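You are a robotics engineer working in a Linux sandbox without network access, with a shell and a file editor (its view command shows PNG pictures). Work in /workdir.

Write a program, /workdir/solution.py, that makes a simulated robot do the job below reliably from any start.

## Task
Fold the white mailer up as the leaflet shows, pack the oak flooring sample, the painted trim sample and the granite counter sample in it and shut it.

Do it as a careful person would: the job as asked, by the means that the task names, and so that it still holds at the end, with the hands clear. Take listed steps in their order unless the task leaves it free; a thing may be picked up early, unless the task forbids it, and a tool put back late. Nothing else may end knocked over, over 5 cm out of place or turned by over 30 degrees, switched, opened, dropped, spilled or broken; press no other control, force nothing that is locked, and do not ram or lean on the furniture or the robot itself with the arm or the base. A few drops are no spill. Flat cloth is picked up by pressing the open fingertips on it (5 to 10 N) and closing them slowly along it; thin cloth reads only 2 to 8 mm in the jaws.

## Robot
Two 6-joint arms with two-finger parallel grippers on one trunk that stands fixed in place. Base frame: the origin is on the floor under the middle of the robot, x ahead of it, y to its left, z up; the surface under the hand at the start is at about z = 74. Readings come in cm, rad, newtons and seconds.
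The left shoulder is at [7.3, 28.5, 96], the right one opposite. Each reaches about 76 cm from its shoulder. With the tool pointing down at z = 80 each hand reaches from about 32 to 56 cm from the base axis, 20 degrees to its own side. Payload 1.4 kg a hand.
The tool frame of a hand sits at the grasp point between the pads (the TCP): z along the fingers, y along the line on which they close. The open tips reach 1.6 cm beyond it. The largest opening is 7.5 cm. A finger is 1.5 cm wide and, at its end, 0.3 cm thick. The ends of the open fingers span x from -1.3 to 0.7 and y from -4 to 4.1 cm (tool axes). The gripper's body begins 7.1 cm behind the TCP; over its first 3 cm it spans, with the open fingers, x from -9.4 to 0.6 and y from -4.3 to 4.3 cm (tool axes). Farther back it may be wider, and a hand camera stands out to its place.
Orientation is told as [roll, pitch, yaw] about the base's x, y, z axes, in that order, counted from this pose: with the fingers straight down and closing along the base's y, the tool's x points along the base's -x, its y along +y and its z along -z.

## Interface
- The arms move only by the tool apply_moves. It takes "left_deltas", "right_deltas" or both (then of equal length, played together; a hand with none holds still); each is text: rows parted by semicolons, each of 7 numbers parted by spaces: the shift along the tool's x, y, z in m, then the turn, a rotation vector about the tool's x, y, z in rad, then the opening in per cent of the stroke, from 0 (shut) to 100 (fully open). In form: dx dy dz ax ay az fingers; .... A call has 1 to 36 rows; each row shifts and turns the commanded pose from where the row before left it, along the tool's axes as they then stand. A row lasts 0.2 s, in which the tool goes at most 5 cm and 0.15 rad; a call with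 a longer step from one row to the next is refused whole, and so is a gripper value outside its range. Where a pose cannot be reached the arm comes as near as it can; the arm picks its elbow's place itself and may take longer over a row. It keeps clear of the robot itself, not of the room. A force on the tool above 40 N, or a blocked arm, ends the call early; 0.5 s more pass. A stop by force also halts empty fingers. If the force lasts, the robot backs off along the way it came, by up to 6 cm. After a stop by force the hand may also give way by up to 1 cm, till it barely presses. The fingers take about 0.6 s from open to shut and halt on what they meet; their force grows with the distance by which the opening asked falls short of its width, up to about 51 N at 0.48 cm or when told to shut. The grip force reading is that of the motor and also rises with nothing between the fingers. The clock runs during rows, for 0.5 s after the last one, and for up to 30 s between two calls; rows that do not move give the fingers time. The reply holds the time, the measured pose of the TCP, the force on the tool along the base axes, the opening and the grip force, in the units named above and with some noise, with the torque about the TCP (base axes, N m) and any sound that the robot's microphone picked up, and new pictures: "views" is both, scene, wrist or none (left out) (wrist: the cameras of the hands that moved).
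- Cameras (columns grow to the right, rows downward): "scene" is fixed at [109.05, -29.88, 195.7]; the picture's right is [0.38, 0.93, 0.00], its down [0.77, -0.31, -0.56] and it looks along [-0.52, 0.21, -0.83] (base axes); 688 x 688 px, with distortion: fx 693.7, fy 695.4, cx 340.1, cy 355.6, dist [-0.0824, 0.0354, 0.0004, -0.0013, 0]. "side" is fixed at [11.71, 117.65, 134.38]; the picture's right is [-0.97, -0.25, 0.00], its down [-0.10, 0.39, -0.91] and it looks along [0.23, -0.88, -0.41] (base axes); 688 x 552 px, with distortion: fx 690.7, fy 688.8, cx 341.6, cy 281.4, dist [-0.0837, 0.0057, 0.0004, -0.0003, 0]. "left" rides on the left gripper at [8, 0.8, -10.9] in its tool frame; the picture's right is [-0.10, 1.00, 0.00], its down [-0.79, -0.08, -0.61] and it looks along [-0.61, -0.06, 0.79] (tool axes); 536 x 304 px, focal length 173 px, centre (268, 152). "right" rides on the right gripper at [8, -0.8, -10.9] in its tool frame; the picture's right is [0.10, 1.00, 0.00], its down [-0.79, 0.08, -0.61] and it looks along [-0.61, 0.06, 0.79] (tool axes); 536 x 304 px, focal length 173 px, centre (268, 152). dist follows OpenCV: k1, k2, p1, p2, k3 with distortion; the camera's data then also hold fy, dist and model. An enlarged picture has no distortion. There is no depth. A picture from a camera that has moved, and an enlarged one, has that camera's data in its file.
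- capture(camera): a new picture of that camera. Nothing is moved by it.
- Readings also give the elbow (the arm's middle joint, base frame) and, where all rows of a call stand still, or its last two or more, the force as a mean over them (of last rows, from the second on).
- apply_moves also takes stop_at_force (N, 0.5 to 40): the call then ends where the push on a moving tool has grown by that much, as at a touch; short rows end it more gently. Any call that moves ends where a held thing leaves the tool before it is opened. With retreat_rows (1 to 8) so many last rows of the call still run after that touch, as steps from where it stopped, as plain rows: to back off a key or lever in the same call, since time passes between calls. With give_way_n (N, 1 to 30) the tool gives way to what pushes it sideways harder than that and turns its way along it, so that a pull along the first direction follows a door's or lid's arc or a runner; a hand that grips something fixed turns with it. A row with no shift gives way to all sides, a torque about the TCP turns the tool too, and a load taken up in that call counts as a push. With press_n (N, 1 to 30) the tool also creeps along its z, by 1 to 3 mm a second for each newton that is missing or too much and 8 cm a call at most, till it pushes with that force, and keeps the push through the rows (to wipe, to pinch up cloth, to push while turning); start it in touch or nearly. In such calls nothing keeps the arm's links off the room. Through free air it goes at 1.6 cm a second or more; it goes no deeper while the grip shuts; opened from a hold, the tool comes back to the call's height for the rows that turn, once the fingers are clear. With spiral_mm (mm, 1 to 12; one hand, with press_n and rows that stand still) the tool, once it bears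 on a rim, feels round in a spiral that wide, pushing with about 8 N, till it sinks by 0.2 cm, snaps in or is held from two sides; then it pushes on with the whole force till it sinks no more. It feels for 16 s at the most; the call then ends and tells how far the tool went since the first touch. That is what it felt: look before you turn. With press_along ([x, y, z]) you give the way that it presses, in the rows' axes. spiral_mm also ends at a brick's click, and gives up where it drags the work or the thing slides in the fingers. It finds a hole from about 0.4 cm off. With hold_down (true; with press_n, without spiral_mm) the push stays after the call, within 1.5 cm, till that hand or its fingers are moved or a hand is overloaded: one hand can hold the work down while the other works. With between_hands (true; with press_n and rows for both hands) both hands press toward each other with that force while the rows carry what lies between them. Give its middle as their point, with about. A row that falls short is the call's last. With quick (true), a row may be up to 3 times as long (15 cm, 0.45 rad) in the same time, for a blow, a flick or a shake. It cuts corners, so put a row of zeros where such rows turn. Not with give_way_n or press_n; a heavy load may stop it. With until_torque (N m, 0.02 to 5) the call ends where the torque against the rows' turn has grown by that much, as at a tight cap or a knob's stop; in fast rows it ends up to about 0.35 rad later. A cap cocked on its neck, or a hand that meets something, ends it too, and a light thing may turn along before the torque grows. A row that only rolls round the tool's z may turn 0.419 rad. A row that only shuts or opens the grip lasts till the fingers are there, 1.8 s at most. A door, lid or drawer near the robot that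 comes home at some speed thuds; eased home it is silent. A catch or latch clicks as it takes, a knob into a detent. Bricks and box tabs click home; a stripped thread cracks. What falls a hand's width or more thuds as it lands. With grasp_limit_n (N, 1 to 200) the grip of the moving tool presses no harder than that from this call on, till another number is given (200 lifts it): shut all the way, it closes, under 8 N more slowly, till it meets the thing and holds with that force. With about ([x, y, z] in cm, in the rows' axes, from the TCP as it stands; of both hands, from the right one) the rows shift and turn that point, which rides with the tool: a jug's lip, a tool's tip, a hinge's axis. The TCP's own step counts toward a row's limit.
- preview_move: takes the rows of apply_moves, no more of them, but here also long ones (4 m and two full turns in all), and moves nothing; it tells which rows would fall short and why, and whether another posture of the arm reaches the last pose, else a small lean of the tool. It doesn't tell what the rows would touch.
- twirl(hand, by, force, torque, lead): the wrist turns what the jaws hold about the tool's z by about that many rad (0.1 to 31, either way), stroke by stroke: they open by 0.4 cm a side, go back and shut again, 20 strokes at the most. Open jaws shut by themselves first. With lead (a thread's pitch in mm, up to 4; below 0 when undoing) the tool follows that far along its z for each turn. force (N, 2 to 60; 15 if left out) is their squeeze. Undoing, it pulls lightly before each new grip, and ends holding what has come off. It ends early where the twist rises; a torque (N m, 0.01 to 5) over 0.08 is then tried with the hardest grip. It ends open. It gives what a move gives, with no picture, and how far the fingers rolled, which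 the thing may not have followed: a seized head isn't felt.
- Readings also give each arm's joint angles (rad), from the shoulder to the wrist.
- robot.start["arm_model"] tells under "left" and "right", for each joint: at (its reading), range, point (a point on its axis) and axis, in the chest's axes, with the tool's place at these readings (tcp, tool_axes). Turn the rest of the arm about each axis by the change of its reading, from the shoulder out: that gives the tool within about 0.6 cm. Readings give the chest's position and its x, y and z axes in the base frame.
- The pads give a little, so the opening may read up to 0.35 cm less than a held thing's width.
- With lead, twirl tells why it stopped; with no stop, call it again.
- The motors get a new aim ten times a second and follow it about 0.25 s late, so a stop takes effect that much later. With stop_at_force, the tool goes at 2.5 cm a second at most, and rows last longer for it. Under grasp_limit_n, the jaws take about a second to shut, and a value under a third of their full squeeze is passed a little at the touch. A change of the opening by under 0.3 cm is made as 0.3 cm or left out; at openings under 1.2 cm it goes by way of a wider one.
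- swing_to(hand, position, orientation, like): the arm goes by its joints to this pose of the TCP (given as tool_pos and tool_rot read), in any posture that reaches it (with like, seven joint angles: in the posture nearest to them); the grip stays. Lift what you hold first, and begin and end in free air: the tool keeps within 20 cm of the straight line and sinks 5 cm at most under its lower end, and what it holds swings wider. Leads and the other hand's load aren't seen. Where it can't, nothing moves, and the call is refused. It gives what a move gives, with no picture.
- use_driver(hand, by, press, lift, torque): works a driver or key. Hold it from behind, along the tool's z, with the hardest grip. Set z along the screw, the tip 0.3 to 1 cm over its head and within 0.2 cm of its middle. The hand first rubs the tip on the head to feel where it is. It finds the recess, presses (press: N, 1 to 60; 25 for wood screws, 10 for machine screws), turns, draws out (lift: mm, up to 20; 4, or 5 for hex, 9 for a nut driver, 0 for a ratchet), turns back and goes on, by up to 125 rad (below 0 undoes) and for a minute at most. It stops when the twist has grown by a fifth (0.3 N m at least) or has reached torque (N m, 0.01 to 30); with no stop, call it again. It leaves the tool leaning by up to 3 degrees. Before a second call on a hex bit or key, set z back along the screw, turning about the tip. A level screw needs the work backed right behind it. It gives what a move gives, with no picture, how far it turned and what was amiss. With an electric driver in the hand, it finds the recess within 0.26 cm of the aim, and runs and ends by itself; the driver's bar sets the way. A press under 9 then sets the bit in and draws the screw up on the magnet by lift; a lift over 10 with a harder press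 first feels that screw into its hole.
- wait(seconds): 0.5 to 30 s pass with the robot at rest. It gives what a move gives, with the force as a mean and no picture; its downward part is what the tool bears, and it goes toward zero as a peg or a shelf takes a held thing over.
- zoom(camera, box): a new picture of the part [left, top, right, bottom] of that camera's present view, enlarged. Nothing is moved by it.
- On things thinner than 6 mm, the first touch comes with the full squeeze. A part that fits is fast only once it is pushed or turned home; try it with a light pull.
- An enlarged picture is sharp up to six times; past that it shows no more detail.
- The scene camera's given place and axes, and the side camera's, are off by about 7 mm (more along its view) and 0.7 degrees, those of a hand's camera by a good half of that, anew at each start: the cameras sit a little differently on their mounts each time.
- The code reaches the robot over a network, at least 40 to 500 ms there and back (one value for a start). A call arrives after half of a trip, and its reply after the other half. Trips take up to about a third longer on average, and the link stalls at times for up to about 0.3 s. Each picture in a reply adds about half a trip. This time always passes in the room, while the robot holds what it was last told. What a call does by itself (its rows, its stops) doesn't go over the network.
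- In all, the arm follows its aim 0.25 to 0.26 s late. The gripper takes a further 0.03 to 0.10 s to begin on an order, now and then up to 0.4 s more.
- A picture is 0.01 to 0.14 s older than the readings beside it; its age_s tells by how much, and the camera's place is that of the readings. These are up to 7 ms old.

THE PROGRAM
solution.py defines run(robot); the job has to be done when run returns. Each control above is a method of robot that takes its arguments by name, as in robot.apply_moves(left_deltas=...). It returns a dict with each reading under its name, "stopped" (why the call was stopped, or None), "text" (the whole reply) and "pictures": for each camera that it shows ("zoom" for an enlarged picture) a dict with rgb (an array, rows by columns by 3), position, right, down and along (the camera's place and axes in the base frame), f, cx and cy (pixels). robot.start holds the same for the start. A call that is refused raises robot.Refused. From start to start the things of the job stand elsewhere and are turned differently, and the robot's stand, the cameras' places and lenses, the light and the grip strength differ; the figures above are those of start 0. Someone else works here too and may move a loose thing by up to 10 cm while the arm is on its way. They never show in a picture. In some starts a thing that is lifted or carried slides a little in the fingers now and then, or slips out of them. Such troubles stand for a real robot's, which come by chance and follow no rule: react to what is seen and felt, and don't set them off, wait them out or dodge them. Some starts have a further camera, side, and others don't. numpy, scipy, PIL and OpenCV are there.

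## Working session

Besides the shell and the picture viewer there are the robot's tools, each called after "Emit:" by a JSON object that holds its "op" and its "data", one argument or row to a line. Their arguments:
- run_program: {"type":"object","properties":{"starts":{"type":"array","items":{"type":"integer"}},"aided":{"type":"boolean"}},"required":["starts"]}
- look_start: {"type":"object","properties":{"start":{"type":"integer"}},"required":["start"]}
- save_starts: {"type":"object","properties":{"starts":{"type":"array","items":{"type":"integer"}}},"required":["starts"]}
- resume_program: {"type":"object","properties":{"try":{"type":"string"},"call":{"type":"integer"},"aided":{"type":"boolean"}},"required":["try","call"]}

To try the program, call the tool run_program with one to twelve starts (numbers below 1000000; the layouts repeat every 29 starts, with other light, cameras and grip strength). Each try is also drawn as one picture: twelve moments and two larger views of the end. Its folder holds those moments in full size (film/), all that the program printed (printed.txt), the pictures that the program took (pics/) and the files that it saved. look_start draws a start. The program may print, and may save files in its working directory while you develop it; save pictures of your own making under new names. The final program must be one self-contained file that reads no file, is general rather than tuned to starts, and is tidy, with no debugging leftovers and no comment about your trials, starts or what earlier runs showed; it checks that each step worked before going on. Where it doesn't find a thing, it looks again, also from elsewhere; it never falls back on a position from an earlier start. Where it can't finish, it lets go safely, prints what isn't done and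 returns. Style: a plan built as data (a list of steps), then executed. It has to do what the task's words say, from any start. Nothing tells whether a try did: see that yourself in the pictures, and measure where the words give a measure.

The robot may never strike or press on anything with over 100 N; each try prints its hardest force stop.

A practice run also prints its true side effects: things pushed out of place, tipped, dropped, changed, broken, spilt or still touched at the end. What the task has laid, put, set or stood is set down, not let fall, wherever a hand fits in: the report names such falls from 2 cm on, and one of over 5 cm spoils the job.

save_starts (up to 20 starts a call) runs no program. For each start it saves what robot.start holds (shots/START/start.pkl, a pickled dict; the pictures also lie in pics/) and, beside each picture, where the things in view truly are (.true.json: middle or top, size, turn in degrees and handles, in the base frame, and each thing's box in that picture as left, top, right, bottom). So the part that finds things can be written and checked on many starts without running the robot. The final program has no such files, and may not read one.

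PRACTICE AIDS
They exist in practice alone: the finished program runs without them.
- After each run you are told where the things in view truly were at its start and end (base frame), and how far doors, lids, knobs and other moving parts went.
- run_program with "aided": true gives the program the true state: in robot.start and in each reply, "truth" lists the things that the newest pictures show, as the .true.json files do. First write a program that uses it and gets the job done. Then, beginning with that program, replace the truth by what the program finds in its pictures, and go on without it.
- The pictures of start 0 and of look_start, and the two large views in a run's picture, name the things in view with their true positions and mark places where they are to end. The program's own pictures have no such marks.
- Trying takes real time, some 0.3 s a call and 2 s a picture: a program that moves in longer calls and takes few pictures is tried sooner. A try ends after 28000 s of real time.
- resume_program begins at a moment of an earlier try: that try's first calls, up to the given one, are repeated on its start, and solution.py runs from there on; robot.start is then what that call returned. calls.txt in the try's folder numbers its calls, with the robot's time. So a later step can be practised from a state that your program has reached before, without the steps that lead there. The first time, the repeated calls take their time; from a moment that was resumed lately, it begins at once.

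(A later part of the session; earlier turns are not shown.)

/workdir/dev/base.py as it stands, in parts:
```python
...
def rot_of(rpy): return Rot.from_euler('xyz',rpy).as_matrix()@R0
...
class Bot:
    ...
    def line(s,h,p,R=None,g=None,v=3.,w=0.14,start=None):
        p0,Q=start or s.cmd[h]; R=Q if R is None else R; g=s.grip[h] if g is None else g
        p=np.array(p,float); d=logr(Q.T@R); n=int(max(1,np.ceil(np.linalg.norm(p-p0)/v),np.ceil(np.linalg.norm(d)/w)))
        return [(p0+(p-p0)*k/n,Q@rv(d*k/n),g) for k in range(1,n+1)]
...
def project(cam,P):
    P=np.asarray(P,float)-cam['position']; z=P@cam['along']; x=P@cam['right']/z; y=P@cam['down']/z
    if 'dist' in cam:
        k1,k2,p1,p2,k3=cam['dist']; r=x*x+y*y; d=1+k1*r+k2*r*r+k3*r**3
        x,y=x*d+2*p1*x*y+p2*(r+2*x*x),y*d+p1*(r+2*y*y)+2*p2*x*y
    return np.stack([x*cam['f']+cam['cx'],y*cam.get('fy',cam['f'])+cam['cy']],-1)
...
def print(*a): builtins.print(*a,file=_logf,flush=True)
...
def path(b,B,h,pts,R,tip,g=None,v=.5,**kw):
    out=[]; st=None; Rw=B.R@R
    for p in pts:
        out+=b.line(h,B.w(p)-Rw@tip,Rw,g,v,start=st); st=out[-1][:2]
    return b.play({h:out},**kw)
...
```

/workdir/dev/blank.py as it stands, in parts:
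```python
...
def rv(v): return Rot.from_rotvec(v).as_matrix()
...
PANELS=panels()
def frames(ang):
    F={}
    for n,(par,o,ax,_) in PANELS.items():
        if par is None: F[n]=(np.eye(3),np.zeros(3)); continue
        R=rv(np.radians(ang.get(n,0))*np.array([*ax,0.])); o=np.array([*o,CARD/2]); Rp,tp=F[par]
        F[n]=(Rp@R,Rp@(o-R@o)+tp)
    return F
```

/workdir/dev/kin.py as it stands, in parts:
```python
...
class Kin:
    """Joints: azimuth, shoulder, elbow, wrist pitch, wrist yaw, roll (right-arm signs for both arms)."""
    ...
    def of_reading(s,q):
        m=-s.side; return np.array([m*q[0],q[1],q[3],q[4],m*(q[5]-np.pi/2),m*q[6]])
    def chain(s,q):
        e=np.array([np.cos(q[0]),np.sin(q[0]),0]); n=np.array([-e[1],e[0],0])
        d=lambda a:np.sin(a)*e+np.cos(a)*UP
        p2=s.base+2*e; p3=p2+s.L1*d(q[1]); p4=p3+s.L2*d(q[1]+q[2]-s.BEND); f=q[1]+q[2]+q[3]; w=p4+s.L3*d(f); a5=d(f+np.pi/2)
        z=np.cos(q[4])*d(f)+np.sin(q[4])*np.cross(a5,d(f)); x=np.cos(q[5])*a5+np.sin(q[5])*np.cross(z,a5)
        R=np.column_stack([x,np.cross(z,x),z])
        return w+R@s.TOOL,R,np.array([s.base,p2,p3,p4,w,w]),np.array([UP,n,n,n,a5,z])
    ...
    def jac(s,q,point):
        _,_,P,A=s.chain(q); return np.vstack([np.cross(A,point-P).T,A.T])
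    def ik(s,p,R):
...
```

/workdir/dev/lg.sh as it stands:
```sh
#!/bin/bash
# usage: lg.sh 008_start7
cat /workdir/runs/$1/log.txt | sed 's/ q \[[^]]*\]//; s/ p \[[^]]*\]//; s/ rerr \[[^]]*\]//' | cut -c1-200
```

View /workdir/pics/m.png

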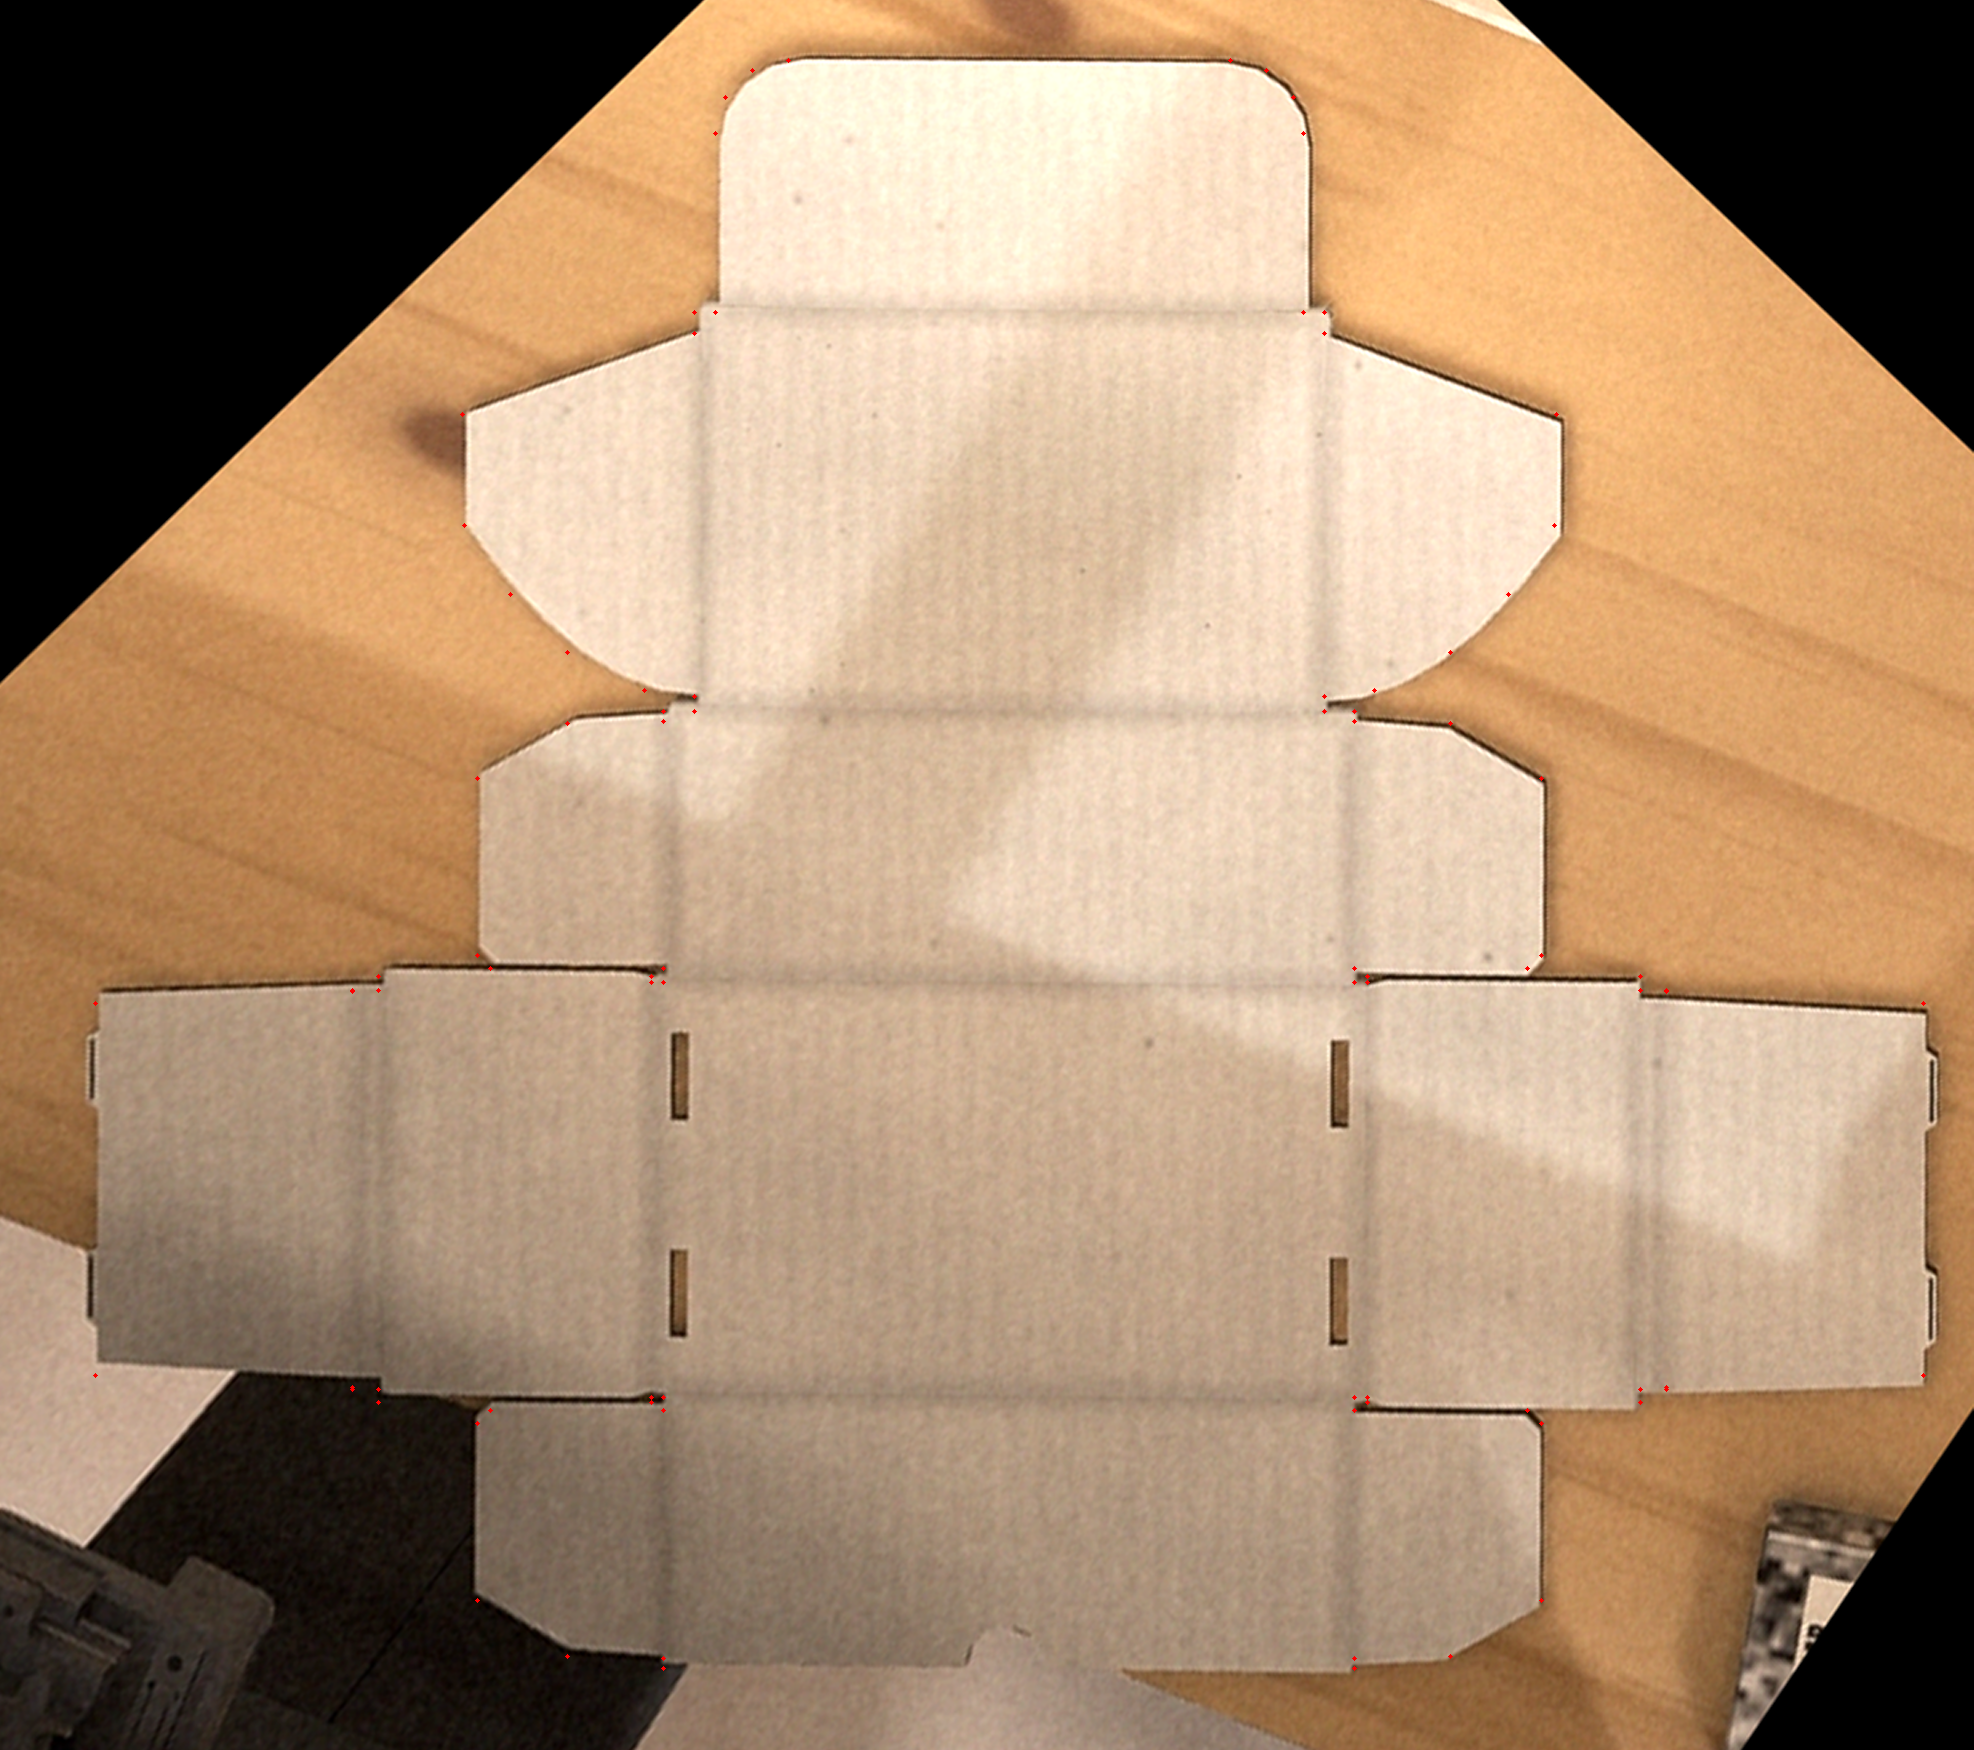

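```bash
cd /workdir; cat > /tmp/a.py <<'E'
import json,glob,cv2,numpy as np
ims=[];S=set()
for n in range(30):
    f=glob.glob(f'shots/{n}/pics/*scene.png')[0]; im=cv2.imread(f); k=330/max(im.shape[:2]); im=cv2.resize(im,None,fx=k,fy=k,interpolation=cv2.INTER_AREA)
    o=np.zeros((330,330,3),'u1'); o[:im.shape[0],:im.shape[1]]=im; cv2.putText(o,str(n),(3,16),0,.6,(0,255,255),2); ims.append(o)
    for g in glob.glob(f'shots/{n}/pics/*.true.json'):
        for t in json.load(open(g))['things']:
            if 'size' in t and ('mailer' in t['name'] or 'sample' in t['name']): S.add((t['name'],tuple(t['size'])))
print(S)
cv2.imwrite('pics/m.png',np.vstack([np.hstack(ims[i:i+6]) for i in range(0,30,6)]))
E
python /tmp/a.py
```

```text
{('white mailer', (18.6, 10.8, 0.3)), ('painted trim sample', (9.0, 5.4, 1.6)), ('granite counter sample', (7.6, 5.0, 1.6)), ('white mailer inside', (14.2, 8.1)), ('oak flooring sample', (10.0, 5.4, 1.6))}
```

View /workdir/pics/m.png

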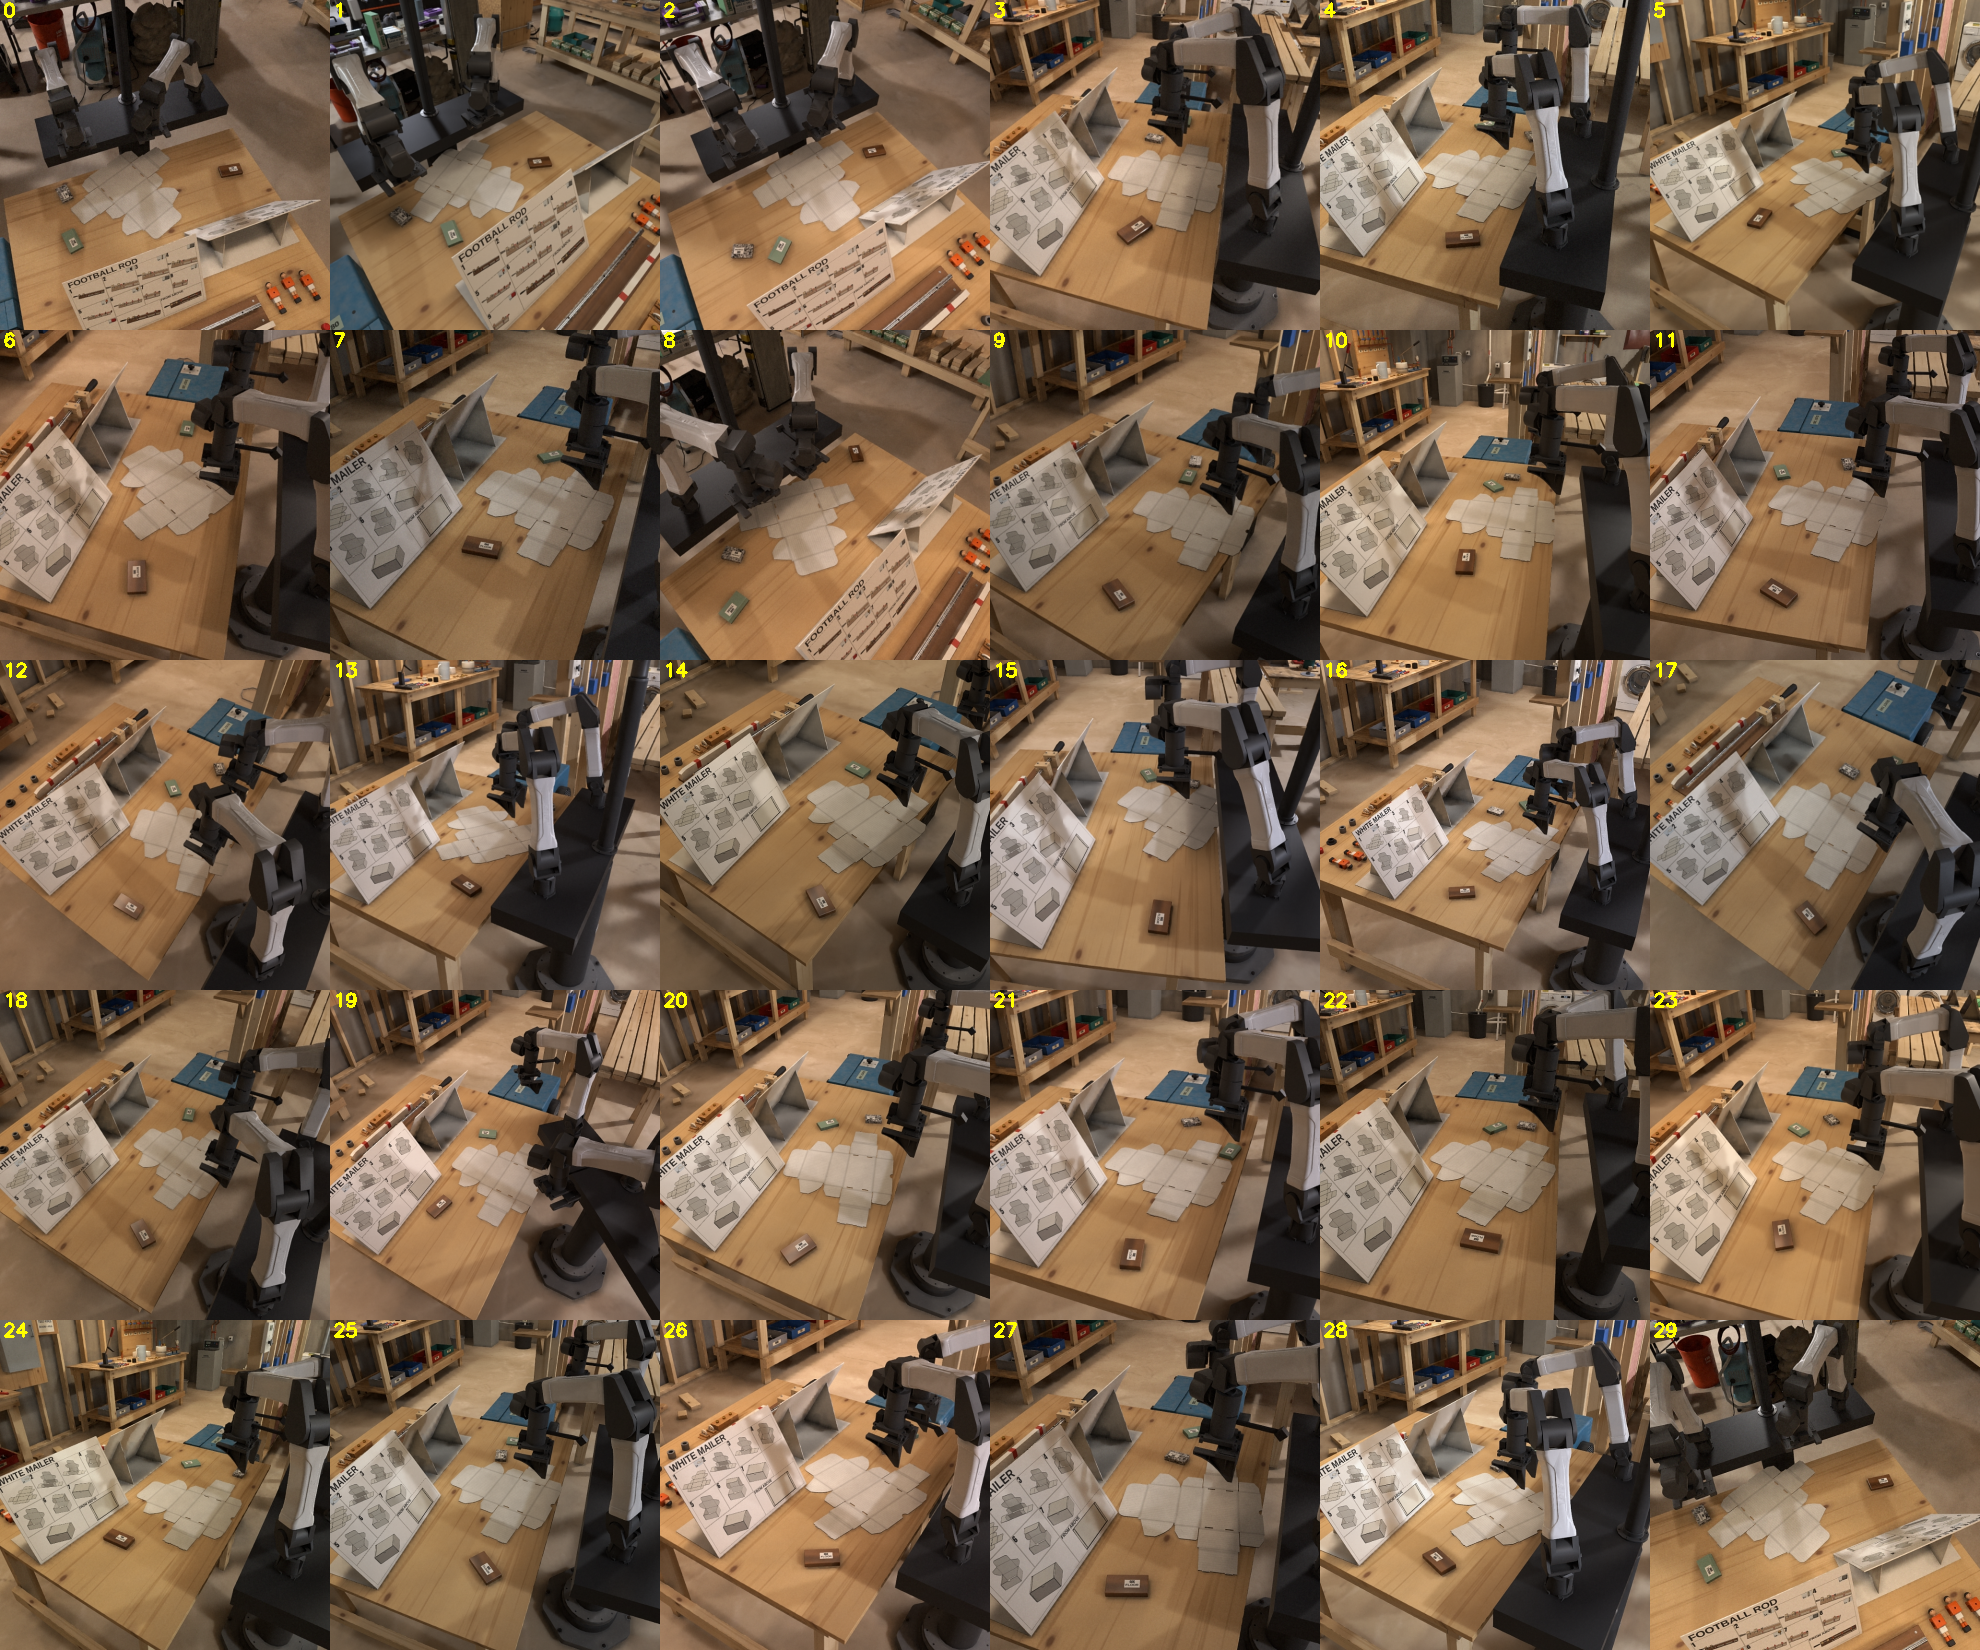

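```bash
cd /workdir; cat > dev/fithand.py <<'E'
import sys; sys.path.insert(0,'dev')
from blank import *
from kin import Kin
import cv2,pickle
from scipy.ndimage import map_coordinates
from scipy.optimize import least_squares
np.set_printoptions(suppress=True,precision=2,linewidth=170)
polys=[np.array(p[3]) for p in PANELS.values()]
def inside(q): return np.array([any(cv2.pointPolygonTest(p.astype('f4'),tuple(map(float,x)),False)>=0 for p in polys) for x in q])
pts=[];nrm=[]
for p in polys:
    s=np.sign(cv2.contourArea(p.astype('f4'),True))
    for a,b in zip(p,np.roll(p,-1,0)):
        L=np.linalg.norm(b-a); n=int(L/.5)
        if n<1: continue
        d=(b-a)/L; o=s*np.array([d[1],-d[0]]); q=a+np.outer((np.arange(n)+.5)/n,b-a); k=~inside(q+.7*o)
        pts+=list(q[k]); nrm+=[o]*k.sum()
pts=np.c_[pts,np.full(len(pts),.3)]; nrm=np.c_[nrm,np.zeros(len(nrm))]
def fit(pic,c,yaw):
    Rb=rv([0,0,yaw]); P=pts@Rb.T+c; N=nrm@Rb.T
    im=cv2.GaussianBlur(pic['rgb'].astype('f4'),(0,0),.6)+4; ch=np.log(im[...,2]/im[...,0]); dark=im[...,0]<62
    f=np.clip((ch+.85)/.45,0,1)*~dark; bad=cv2.dilate(cv2.morphologyEx(dark.astype('u1'),cv2.MORPH_OPEN,np.ones((4,4))),np.ones((5,5))).astype('f4')
    C0=np.array([pic['right'],pic['down'],pic['along']]).T; p0=np.array(pic['position'])
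    def pr(x,P):
        q=(P-p0-x[:3])@(rv(x[3:])@C0); return q[:,:2]/np.maximum(q[:,2:],1)*pic['f']+[pic['cx'],pic['cy']]
    x=np.zeros(6)
    for rng in(22,16,10,6,4,3,2.5):
        u=pr(x,P); T=np.cross(N,[0,0,1]); t=pr(x,P+.05*T)-u; t/=np.linalg.norm(t,axis=1,keepdims=True)+1e-9; n=np.c_[-t[:,1],t[:,0]]; n*=np.sign(((pr(x,P+.05*N)-u)*n).sum(1))[:,None]
        s=np.arange(-rng,rng+.01,.25); sm=lambda I,o:map_coordinates(I,[u[:,1,None]+n[:,1,None]*(s+o),u[:,0,None]+n[:,0,None]*(s+o)],order=1,cval=np.nan)
        g=np.nan_to_num((sm(f,-1)-sm(f,1))*(sm(bad,0)<.1))*np.exp(-.3*(s/rng)**2); k=g.argmax(1); ok=g.max(1)>.25; tgt=u+n*s[k][:,None]
        r=least_squares(lambda x:np.r_[((pr(x,P[ok])-tgt[ok])*n[ok]).sum(1),x[:3]*.3,x[3:]*4],x,loss='cauchy',f_scale=max(.4,rng/6)); x=r.x
    return x,ok.sum(),np.median(np.abs(r.fun)),pr(x,P)[ok]
if __name__=='__main__':
    D=pickle.load(open('runs/009_start10/pics.pkl','rb')); ims=[]; out=[]
    for h,pic,q,pose,w in D:
        x,n,e,u=fit(pic,np.array([38.4,-13.7,74]),np.radians(2))
        p,R=pose; dR=rv(x[3:]); tip=np.array(pic['position'])+x[:3]+dR@(p-pic['position'])
        K=Kin(1 if h=='left' else -1); qq=K.of_reading(q); J=K.jac(qq,p)
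        print(h[0],n,'%.2f'%e,'dtcp',tip-p,'rot',np.degrees(x[3:]),'rot tool',np.degrees(R.T@x[3:]),'dq',np.degrees(np.linalg.solve(J,np.r_[tip-p,x[3:]])))
        out.append((h,qq,p,R,tip-p,x[3:],x[:3],np.array(pic['position'])))
        im=pic['rgb'][...,::-1].copy()
        for a in u: cv2.circle(im,tuple(np.round(a).astype(int)),1,(0,0,255),-1)
        ims.append(im)
    pickle.dump(out,open('/tmp/hand.pkl','wb'))
    cv2.imwrite('pics/m.png',np.vstack([np.hstack(ims[i:i+4]) for i in range(0,16,4)]))
E
python dev/fithand.py
```

```text
r 229 0.25 dtcp [-0.31 -0.38  0.22] rot [-0.76  1.51 -0.21] rot tool [0.71 1.54 0.23] dq [-0.3   0.56 -1.1   2.23  0.08 -0.09]
r 189 0.25 dtcp [-0.34 -0.19  0.37] rot [-0.65  1.87 -0.06] rot tool [0.59 1.88 0.08] dq [-0.09  0.67 -1.65  2.95  0.02 -0.04]
r 187 0.28 dtcp [-0.3   0.24  0.64] rot [ 0.28  1.63 -0.43] rot tool [-0.33  1.51  0.73] dq [ 0.23 -0.07 -1.25  2.85  0.01  0.67]
r 174 0.25 dtcp [-0.27  0.11  0.61] rot [-0.33  1.79 -0.23] rot tool [0.27 1.73 0.57] dq [ 0.23  0.5  -2.16  3.37  0.29  0.47]
r 172 0.25 dtcp [-0.48  0.1   0.33] rot [0.41 2.34 0.25] rot tool [-0.53  1.99  1.21] dq [ 0.03  0.42 -1.64  3.75 -0.11 -0.26]
r 97 0.20 dtcp [ 0.05 -1.14  0.29] rot [-1.65  1.57 -0.44] rot tool [-1.38  1.71  0.74] dq [-1.82  0.32 -1.34  3.43  0.55 -1.47]
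r 183 0.26 dtcp [-0.4  -0.29  0.51] rot [-0.6   1.79  0.04] rot tool [0.53 1.75 0.5 ] dq [-0.21 -0.05 -1.19  3.19  0.24 -0.27]
r 154 0.25 dtcp [-0.58 -0.22 -0.19] rot [-0.52  1.9  -0.08] rot tool [ 0.45  1.91 -0.1 ] dq [-0.08  0.43 -0.67  2.21 -0.05  0.02]
l 272 0.25 dtcp [-0.13 -0.3  -0.2 ] rot [-0.36 -0.81 -0.86] rot tool [ 0.39 -0.8   0.86] dq [-0.51 -1.4   3.02 -2.45 -0.32  0.35]
l 227 0.25 dtcp [-0.05 -0.18 -0.24] rot [-0.37 -0.77 -0.85] rot tool [ 0.4  -0.76  0.85] dq [-0.32 -4.01  8.5  -5.28 -0.3   0.52]
l 161 0.23 dtcp [-0.27 -0.23  0.11] rot [-0.3  -1.14 -0.71] rot tool [ 0.35 -0.97  0.91] dq [-0.63 -1.16  1.67 -1.64 -0.29  0.11]
l 174 0.25 dtcp [-0.11 -0.02 -0.01] rot [-0.24 -1.16 -0.73] rot tool [ 0.29 -0.97  0.94] dq [-0.24 -1.94  3.72 -2.8  -0.35  0.54]
l 174 0.24 dtcp [-0.58  0.07  0.34] rot [ 0.52 -1.04 -0.55] rot tool [-0.31 -0.5   1.14] dq [-0.54 -1.71  2.21 -0.96 -0.81  0.55]
l 110 0.22 dtcp [-0.14 -0.12 -0.01] rot [ 0.   -0.03 -0.69] rot tool [0.11 0.   0.68] dq [-0.24  0.1  -0.16  0.09  0.06  0.45]
l 178 0.25 dtcp [-0.18 -0.07 -0.06] rot [-0.19 -1.08 -1.05] rot tool [ 0.22 -0.72  1.32] dq [-0.38 -0.79  1.61 -1.56 -0.45  0.8 ]
l 171 0.26 dtcp [-0.03 -0.1  -0.2 ] rot [ 0.02 -0.71 -1.02] rot tool [ 0.29 -0.57  1.06] dq [-0.22 -8.36 17.54 -9.77 -0.26  0.91]
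```

```bash
cd /workdir; cat > /tmp/a.py <<'E'
import sys; sys.path.insert(0,'dev')
from blank import *
from kin import Kin
import pickle
np.set_printoptions(suppress=True,precision=2,linewidth=170)
O=pickle.load(open('/tmp/hand.pkl','rb'))
def sk(v): return np.array([[0,-v[2],v[1]],[v[2],0,-v[0]],[-v[1],v[0],0]])
for use in ('mount','joints','both','both+sag'):
  for side in('right','left'):
    A=[];b=[]
    for h,q,p,R,dt,dr,dc,pc in O:
        if h!=side: continue
        K=Kin(1 if h=='left' else -1); q=K.ik(p,R)[0]; J=K.jac(q,p)
        M=np.block([[R,-R@sk(R.T@(p-pc))],[np.zeros((3,3)),R]])
        _,_,P,Ax=K.chain(q); ms=[((P[1]+P[2])/2,1.2,1),((P[2]+P[3])/2,1.,2),(P[4],.5,3),(p-R@[4.4,0,10],.7,5)]
        tau=np.array([sum(Ax[j]@np.cross(c-P[j],[0,0,-9.81*m])/100 for c,m,l in ms if l>=j) for j in range(6)])
        S=np.c_[J[:,:3]@tau[:3]*.003,J[:,3:]@tau[3:]*.02]
        W=np.diag([1,1,1,20,20,20.])
        A.append(W@np.c_[J*.02*(use!='mount'),M*np.r_[[.25]*3,[.005]*3]*(use!='joints'),S*('sag' in use)]); b.append(W@np.r_[dt,dr])
    A=np.vstack(A);b=np.concatenate(b); x=np.linalg.solve(A.T@A+.01*np.eye(14),A.T@b); r=(b-A@x).reshape(-1,6)
    print(use,side,'dq',np.degrees(x[:6]*.02),'mount',x[6:9]*.25,np.degrees(x[9:12]*.005),x[12:],'rms',r.std(0),'max',np.abs(r).max(0))
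    if use=='both+sag': print(r)
E
python /tmp/a.py
```

```text
mount right dq [0. 0. 0. 0. 0. 0.] mount [ 0.17  0.07 -0.61] [0.03 1.55 0.44] [0. 0.] rms [0.06 0.32 0.2  0.16 0.16 0.08] max [0.19 0.62 0.37 0.24 0.51 0.13]
mount left dq [0. 0. 0. 0. 0. 0.] mount [0.25 0.01 0.11] [ 0.19 -0.58  0.86] [0. 0.] rms [0.16 0.14 0.17 0.11 0.05 0.06] max [0.43 0.25 0.33 0.2  0.14 0.14]
joints right dq [-0.07  0.24 -1.13  2.72  0.24  0.15] mount [0. 0. 0.] [0. 0. 0.] [0. 0.] rms [0.16 0.33 0.2  0.09 0.07 0.08] max [0.36 0.86 0.33 0.2  0.14 0.17]
joints left dq [-0.34 -0.72  1.46 -1.34 -0.25  0.57] mount [0. 0. 0.] [0. 0. 0.] [0. 0.] rms [0.09 0.14 0.18 0.08 0.1  0.05] max [0.26 0.24 0.33 0.17 0.21 0.07]
both right dq [-0.37  0.6  -1.62  2.5   0.59 -0.03] mount [ 0.25  0.25 -0.13] [-0.46  0.44 -0.07] [0. 0.] rms [0.15 0.26 0.17 0.07 0.08 0.07] max [0.29 0.5  0.27 0.15 0.17 0.1 ]
both left dq [-0.24 -0.11  0.87 -1.05 -0.23  0.65] mount [ 0.12 -0.06 -0.19] [ 0.2  -0.32  0.05] [0. 0.] rms [0.1  0.13 0.16 0.09 0.07 0.05] max [0.25 0.2  0.35 0.19 0.11 0.1 ]
both+sag right dq [-0.39  0.53 -1.69  2.59  0.56 -0.05] mount [ 0.26  0.25 -0.05] [-0.48  0.43 -0.08] [-0.01  0.6 ] rms [0.14 0.26 0.17 0.08 0.07 0.07] max [0.29 0.49 0.25 0.2  0.14 0.11]
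[[ 0.14 -0.22 -0.25 -0.05  0.    0.02]
 [ 0.04 -0.09 -0.06 -0.05  0.09  0.07]
 [ 0.19  0.29  0.2   0.05 -0.09 -0.09]
 [ 0.27  0.24  0.18 -0.05 -0.01 -0.01]
 [-0.01  0.26  0.09  0.2   0.14  0.11]
 [ 0.29 -0.49  0.04  0.01  0.03 -0.07]
 [-0.09 -0.2   0.14 -0.05  0.03  0.07]
 [-0.05 -0.01 -0.25  0.03 -0.03  0.07]]
both+sag left dq [-0.28 -1.72  0.76 -1.21 -0.28  0.61] mount [ 0.07 -0.04 -0.01] [ 0.22 -0.22  0.05] [0.66 0.58] rms [0.1  0.12 0.13 0.08 0.07 0.05] max [0.21 0.19 0.27 0.17 0.14 0.1 ]
[[-0.09 -0.07 -0.13  0.   -0.01  0.03]
 [-0.03  0.09 -0.14 -0.01 -0.01  0.03]
 [-0.12 -0.17  0.01 -0.01 -0.    0.05]
 [ 0.02  0.12  0.12 -0.05 -0.12  0.04]
 [-0.21  0.05  0.27  0.15 -0.05 -0.  ]
 [ 0.07 -0.19 -0.03  0.17  0.14  0.08]
 [ 0.05 -0.02 -0.01 -0.   -0.07 -0.1 ]
 [ 0.09  0.13 -0.06 -0.02 -0.05 -0.05]]
```

```bash
cd /workdir
cat > /tmp/a.py <<'E'
import sys; sys.path.insert(0,'dev')
from kin import Kin
import pickle,glob,numpy as np
exec(open('dev/base.py').read().split('class Bot')[0])
np.set_printoptions(suppress=True,precision=2,linewidth=170)
k=np.array([70,69,63,15.7,12.8,11.2])
for f in sorted(glob.glob('runs/009*/log.pkl')):
    E=[]
    for cmd,r in pickle.load(open(f,'rb')):
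        for h in cmd:
            K=Kin(1 if h=='left' else -1); p=np.array(r[h+'_tool_pos']);R=rot_of(r[h+'_tool_rot'])
            if p[2]>80 and np.linalg.norm(p-cmd[h][0])<1: E.append((K.ik(*cmd[h])[0]-K.ik(p,R)[0])*k)
    if E: E=np.array(E); print(f,len(E),'mean',E.mean(0),'p90',np.percentile(np.abs(E),90,axis=0))
E
python /tmp/a.py; bash dev/lg.sh 009_start7 | head -50; cat runs/009_start7/calls.txt | head -30 | cut -c1-150
```

```text
runs/009_start10/log.pkl 25 mean [ 0.08  0.03  0.36 -0.09  0.07 -0.01] p90 [0.19 0.23 0.59 0.16 0.16 0.08]
runs/009_start24/log.pkl 9 mean [ 0.08  0.1  -0.12  0.01  0.06  0.01] p90 [0.31 0.62 0.61 0.13 0.13 0.07]
runs/009_start25/log.pkl 10 mean [ 0.01 -0.09 -0.25  0.05 -0.    0.02] p90 [0.37 0.87 0.79 0.18 0.1  0.06]
runs/009_start3/log.pkl 6 mean [-0.12  0.35 -0.22 -0.05  0.03 -0.02] p90 [0.24 0.99 0.61 0.15 0.09 0.07]
runs/009_start7/log.pkl 7 mean [ 0.11 -0.1  -0.12  0.03  0.05  0.03] p90 [0.36 0.57 0.72 0.1  0.12 0.07]
 right t 3.5 err [ 0.24 -0.15  3.65] F [-4.9, -8.6, 25.7] w 0.0  
[ 8.46 12.96  0.01] left t 8.4 err [0.31 2.52 0.06] F [-4.6, 8.0, 1.3] w 7.5  
[8.57 9.73 4.8 ] left t 11.7 err [0.27 1.74 0.62] F [-3.0, 4.8, 3.4] w 7.5  
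  ANG 0 lifted [36.2, -7.3, 74.1] -95.0 0 {'Lback ear': 70}
  ANG 1 rel [36.2, -7.3, 74.1] -95.0 0 {'Lback ear': 33}
[8.38 6.8  3.06] left t 18.5 err [-0.02  0.73  0.12] F [-5.0, 4.9, 0.9] w 0.0  
  ANG 2 at 125 [36.2, -7.3, 74.1] -95.0 0 {'Lback ear': 118}
  ANG 3 back 30 [36.2, -7.3, 74.1] -95.0 0 {'Lback ear': 59}
[8.42 5.24 1.97] left t 22.6 err [-0.    0.39  0.45] F [-4.1, 3.0, 1.4] w 0.0  
  ANG 4 at 155 [36.2, -7.3, 74.1] -95.0 0 {'Lback ear': 154}
  ANG 5 back 40 [36.2, -7.3, 74.1] -95.0 0 {'Lback ear': 78}
[8.54 4.76 1.05] left t 27.3 err [0.09 0.13 1.97] F [4.4, -0.4, 5.1] w 0.0  
  ANG 6 at 195 [36.2, -7.3, 74.1] -95.0 0 {'Lback ear': 172}
  ANG 7 back 50 [36.2, -7.3, 74.1] -95.0 0 {'Lback ear': 92}
[8.55 4.8  1.01] left t 32.0 err [0.1  0.17 1.93] F [-4.6, 4.4, 7.2] w 0.0  
  ANG 8 at 195 [36.2, -7.3, 74.1] -95.0 0 {'Lback ear': 172}
  ANG 9 back 50 [36.2, -7.3, 74.1] -95.0 0 {'Lback ear': 103}
  ANG 10 free [36.2, -7.3, 74.1] -95.0 0 {'Lback ear': 102}
1 1.8 s apply_moves
2 3.5 s apply_moves
3 5.4 s apply_moves
4 8.4 s apply_moves
5 11.7 s apply_moves
6 11.8 s zoom
7 13.2 s apply_moves
8 13.2 s zoom
9 14.6 s apply_moves
10 16.3 s apply_moves
11 18.5 s apply_moves
12 18.5 s zoom
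13 20.1 s apply_moves
14 20.2 s zoom
15 22.6 s apply_moves
16 22.6 s zoom
17 24.4 s apply_moves
18 24.5 s zoom
19 27.3 s apply_moves
20 27.3 s zoom
21 29.3 s apply_moves
22 29.4 s zoom
23 32.0 s apply_moves
24 37.5 s wait
25 37.5 s zoom
26 39.5 s apply_moves
27 39.6 s zoom
28 41.2 s apply_moves
29 41.2 s zoom
```

```bash
cd /workdir; cat dev/rectall.py; cat > /tmp/a.py <<'E'
import json,glob,numpy as np
for n in range(29):
    T={}
    for g in glob.glob(f'shots/{n}/pics/*.true.json'):
        for t in json.load(open(g))['things']: T[t['name']]=t
    s=''
    for k,t in T.items():
        if 'now' in t or 'inside' in k: continue
        s+=' | %s %s %s'%(k.split()[0] if 'sample' in k or k=='white mailer' else k,t.get('centre',t.get('top'))[:2],t.get('yaw'))
    print(n,s[:330])
E
python /tmp/a.py
```

```text
import json,pickle,cv2,numpy as np,sys
sys.path.insert(0,'dev')
exec(open('dev/base.py').read().split('def Rz')[0])
ims=[]
for s in range(29):
    d=pickle.load(open(f'shots/{s}/start.pkl','rb')); cam=d['pictures']['scene']
    m=[t for t in json.load(open(f'shots/{s}/pics/000_scene.true.json'))['things'] if t['name']=='white mailer'][0]
    a=np.radians(m['yaw']+90); c=m['centre']; S=3
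    X,Y=np.meshgrid(np.arange(45,-25,-1/S),np.arange(50,-50,-1/S),indexing='ij')
    P=np.stack([c[0]+X*np.cos(a)-Y*np.sin(a),c[1]+X*np.sin(a)+Y*np.cos(a),X*0+74.1],-1)
    uv=project(cam,P).astype('f4'); o=cv2.remap(cam['rgb'][...,::-1],uv[...,0],uv[...,1],cv2.INTER_LINEAR)
    o=cv2.convertScaleAbs(o,alpha=1.3); cv2.putText(o,str(s),(3,16),0,0.6,(0,255,255),2); ims.append(o)
ims.append(ims[0]*0)
cv2.imwrite('pics/m.png',np.vstack([np.hstack(ims[i:i+6]) for i in range(0,30,6)]))
0  | white [31.9, -15.1] -69.0 | oak [43.6, 31.4] 80.0 | painted [50.5, -41.6] 10.0 | granite [28.6, -39.9] 11.0
1  | white [27.4, -9.0] -66.0 | oak [46.3, 24.0] -123.0 | painted [50.2, -25.7] -15.0 | granite [32.2, -36.4] 12.0
2  | white [28.7, -6.6] -86.0 | oak [36.5, 26.0] -110.0 | painted [53.7, -32.1] 125.0 | granite [46.9, -44.0] -121.0
3  | white [29.7, 3.5] -92.0 | oak [41.1, 31.3] -123.0 | painted [37.7, -40.0] -87.0 | granite [48.5, -20.7] 174.0
4  | white [31.4, -7.4] -97.0 | oak [32.7, 26.5] -154.0 | painted [50.1, -46.2] -136.0 | granite [27.5, -42.5] 122.0
5  | white [41.1, -4.9] -109.0 | oak [59.5, 29.6] 101.0 | painted [56.8, -31.6] 44.0 | granite [40.5, -33.6] 28.0
6  | white [46.6, -1.5] -125.0 | oak [53.6, 33.5] -72.0 | painted [53.8, -38.3] 93.0 | granite [33.0, -34.3] -163.0
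7  | white [36.2, -7.3] -95.0 | oak [52.5, 18.7] -169.0 | painted [49.7, -33.7] -134.0 | granite [33.1, -37.6] 133.0
8  | white [27.7, 2.4] -118.0 | oak [26.4, 42.6] 142.0 | painted [42.1, -40.4] -79.0 | granite [26.7, -29.1] 31.0
9  | white [42.3, -3.1] -82.0 | oak [51.6, 42.6] 155.0 | painted [63.4, -22.9] -78.0 | granite [66.3, -35.2] -69.0
10  | white [38.4, -13.7] -88.0 | oak [52.5, 15.6] -79.0 | painted [54.6, -34.8] -42.0 | granite [47.5, -46.1] 2.0
11  | white [42.4, -3.4] -101.0 | oak [57.6, 37.0] -24.0 | painted [72.6, -24.2] 117.0 | granite [46.4, -35.6] -72.0
12  | white [43.0, -4.9] -72.0 | oak [50.7, 34.4] -176.0 | painted [67.7, -20.8] 141.0 | granite [55.3, -44.1] -49.0
13  | white [39.1, -1.0] -127.0 | oak [34.0, 29.0] 166.0 | painted [47.8, -38.5] 176.0 | granite [30.4, -37.1] 25.0
14  | white [41.3, 10.7] -101.0 | oak [39.4, 47.0] 150.0 | painted [64.0, -12.5] -4.0 | granite [44.6, -21.1] 40.0
15  | white [27.5, -10.3] -116.0 | oak [33.6, 34.5] 88.0 | painted [46.0, -38.3] -61.0 | granite [26.5, -33.5] 166.0
16  | white [44.5, 0.8] -103.0 | oak [55.9, 37.4] -149.0 | painted [55.5, -35.0] 136.0 | granite [68.4, -23.4] 175.0
17  | white [42.9, -3.2] -88.0 | oak [37.0, 31.7] -17.0 | painted [42.6, -41.2] -92.0 | granite [56.5, -27.8] -4.0
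18  | white [44.2, -13.9] -96.0 | oak [46.8, 24.6] 150.0 | painted [60.8, -42.1] -74.0 | granite [48.0, -50.6] -129.0
19  | white [36.2, -24.5] -137.0 | oak [70.8, -20.5] -148.0 | painted [38.5, -55.9] -26.0 | granite [8.7, -46.8] -77.0
20  | white [46.0, 8.7] -79.0 | oak [53.7, 46.9] -120.0 | painted [68.8, -13.9] -134.0 | granite [50.2, -25.3] 18.0
21  | white [42.6, -1.4] -94.0 | oak [46.6, 39.7] 104.0 | painted [31.9, -20.6] 79.0 | granite [52.0, -38.4] 33.0
22  | white [42.2, 9.3] -109.0 | oak [45.5, 39.2] -1.0 | painted [53.0, -21.1] -130.0 | granite [40.0, -25.9] -8.0
23  | white [42.8, -4.4] -107.0 | oak [56.8, 27.3] -64.0 | painted [67.8, -27.9] -32.0 | granite [55.2, -40.2] 133.0
24  | white [41.0, 3.7] -91.0 | oak [59.3, 35.6] -178.0 | painted [62.5, -27.6] 48.0 | granite [37.4, -31.6] -91.0
25  | white [39.4, 3.9] -99.0 | oak [41.2, 39.4] 143.0 | painted [52.7, -32.2] 8.0 | granite [55.7, -18.2] 105.0
26  | white [38.7, 8.5] -105.0 | oak [39.5, 41.3] -145.0 | painted [46.5, -34.6] -25.0 | granite [49.1, -20.1] 134.0
27  | white [33.1, 4.4] -80.0 | oak [48.4, 39.4] -161.0 | painted [50.5, -36.0] 41.0 | granite [52.5, -16.5] -8.0
28  | white [34.7, -6.1] -115.0 | oak [43.5, 27.8] -19.0 | painted [48.1, -52.7] -165.0 | granite [55.3, -31.8] 76.0
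```

```bash
cd /workdir; cat > /tmp/a.py <<'E'
import json,pickle,cv2,numpy as np,sys
exec(open('dev/base.py').read().split('def Rz')[0])
ims=[];S=3
for s in range(29):
    d=pickle.load(open(f'shots/{s}/start.pkl','rb')); cam=d['pictures']['scene']
    X,Y=np.meshgrid(np.arange(95,0,-1/S),np.arange(55,-60,-1/S),indexing='ij')
    uv=project(cam,np.stack([X,Y,X*0+74.1],-1)).astype('f4'); o=cv2.remap(cam['rgb'][...,::-1],uv[...,0],uv[...,1],cv2.INTER_LINEAR)
    o=cv2.convertScaleAbs(o,alpha=1.3); cv2.putText(o,str(s),(3,16),0,0.6,(0,255,255),2)
    for y in(30,-30): cv2.circle(o,((55-y)*S,(95-6)*S),50*S,(0,255,0),1)
    for x in(20,30,40): cv2.line(o,(55*S-12,(95-x)*S),(55*S+12,(95-x)*S),(255,0,0),1)
    ims.append(o)
ims.append(ims[0]*0)
cv2.imwrite('pics/m.png',np.vstack([np.hstack(ims[i:i+6]) for i in range(0,30,6)]))
E
python /tmp/a.py
```

```text
(no output)
```

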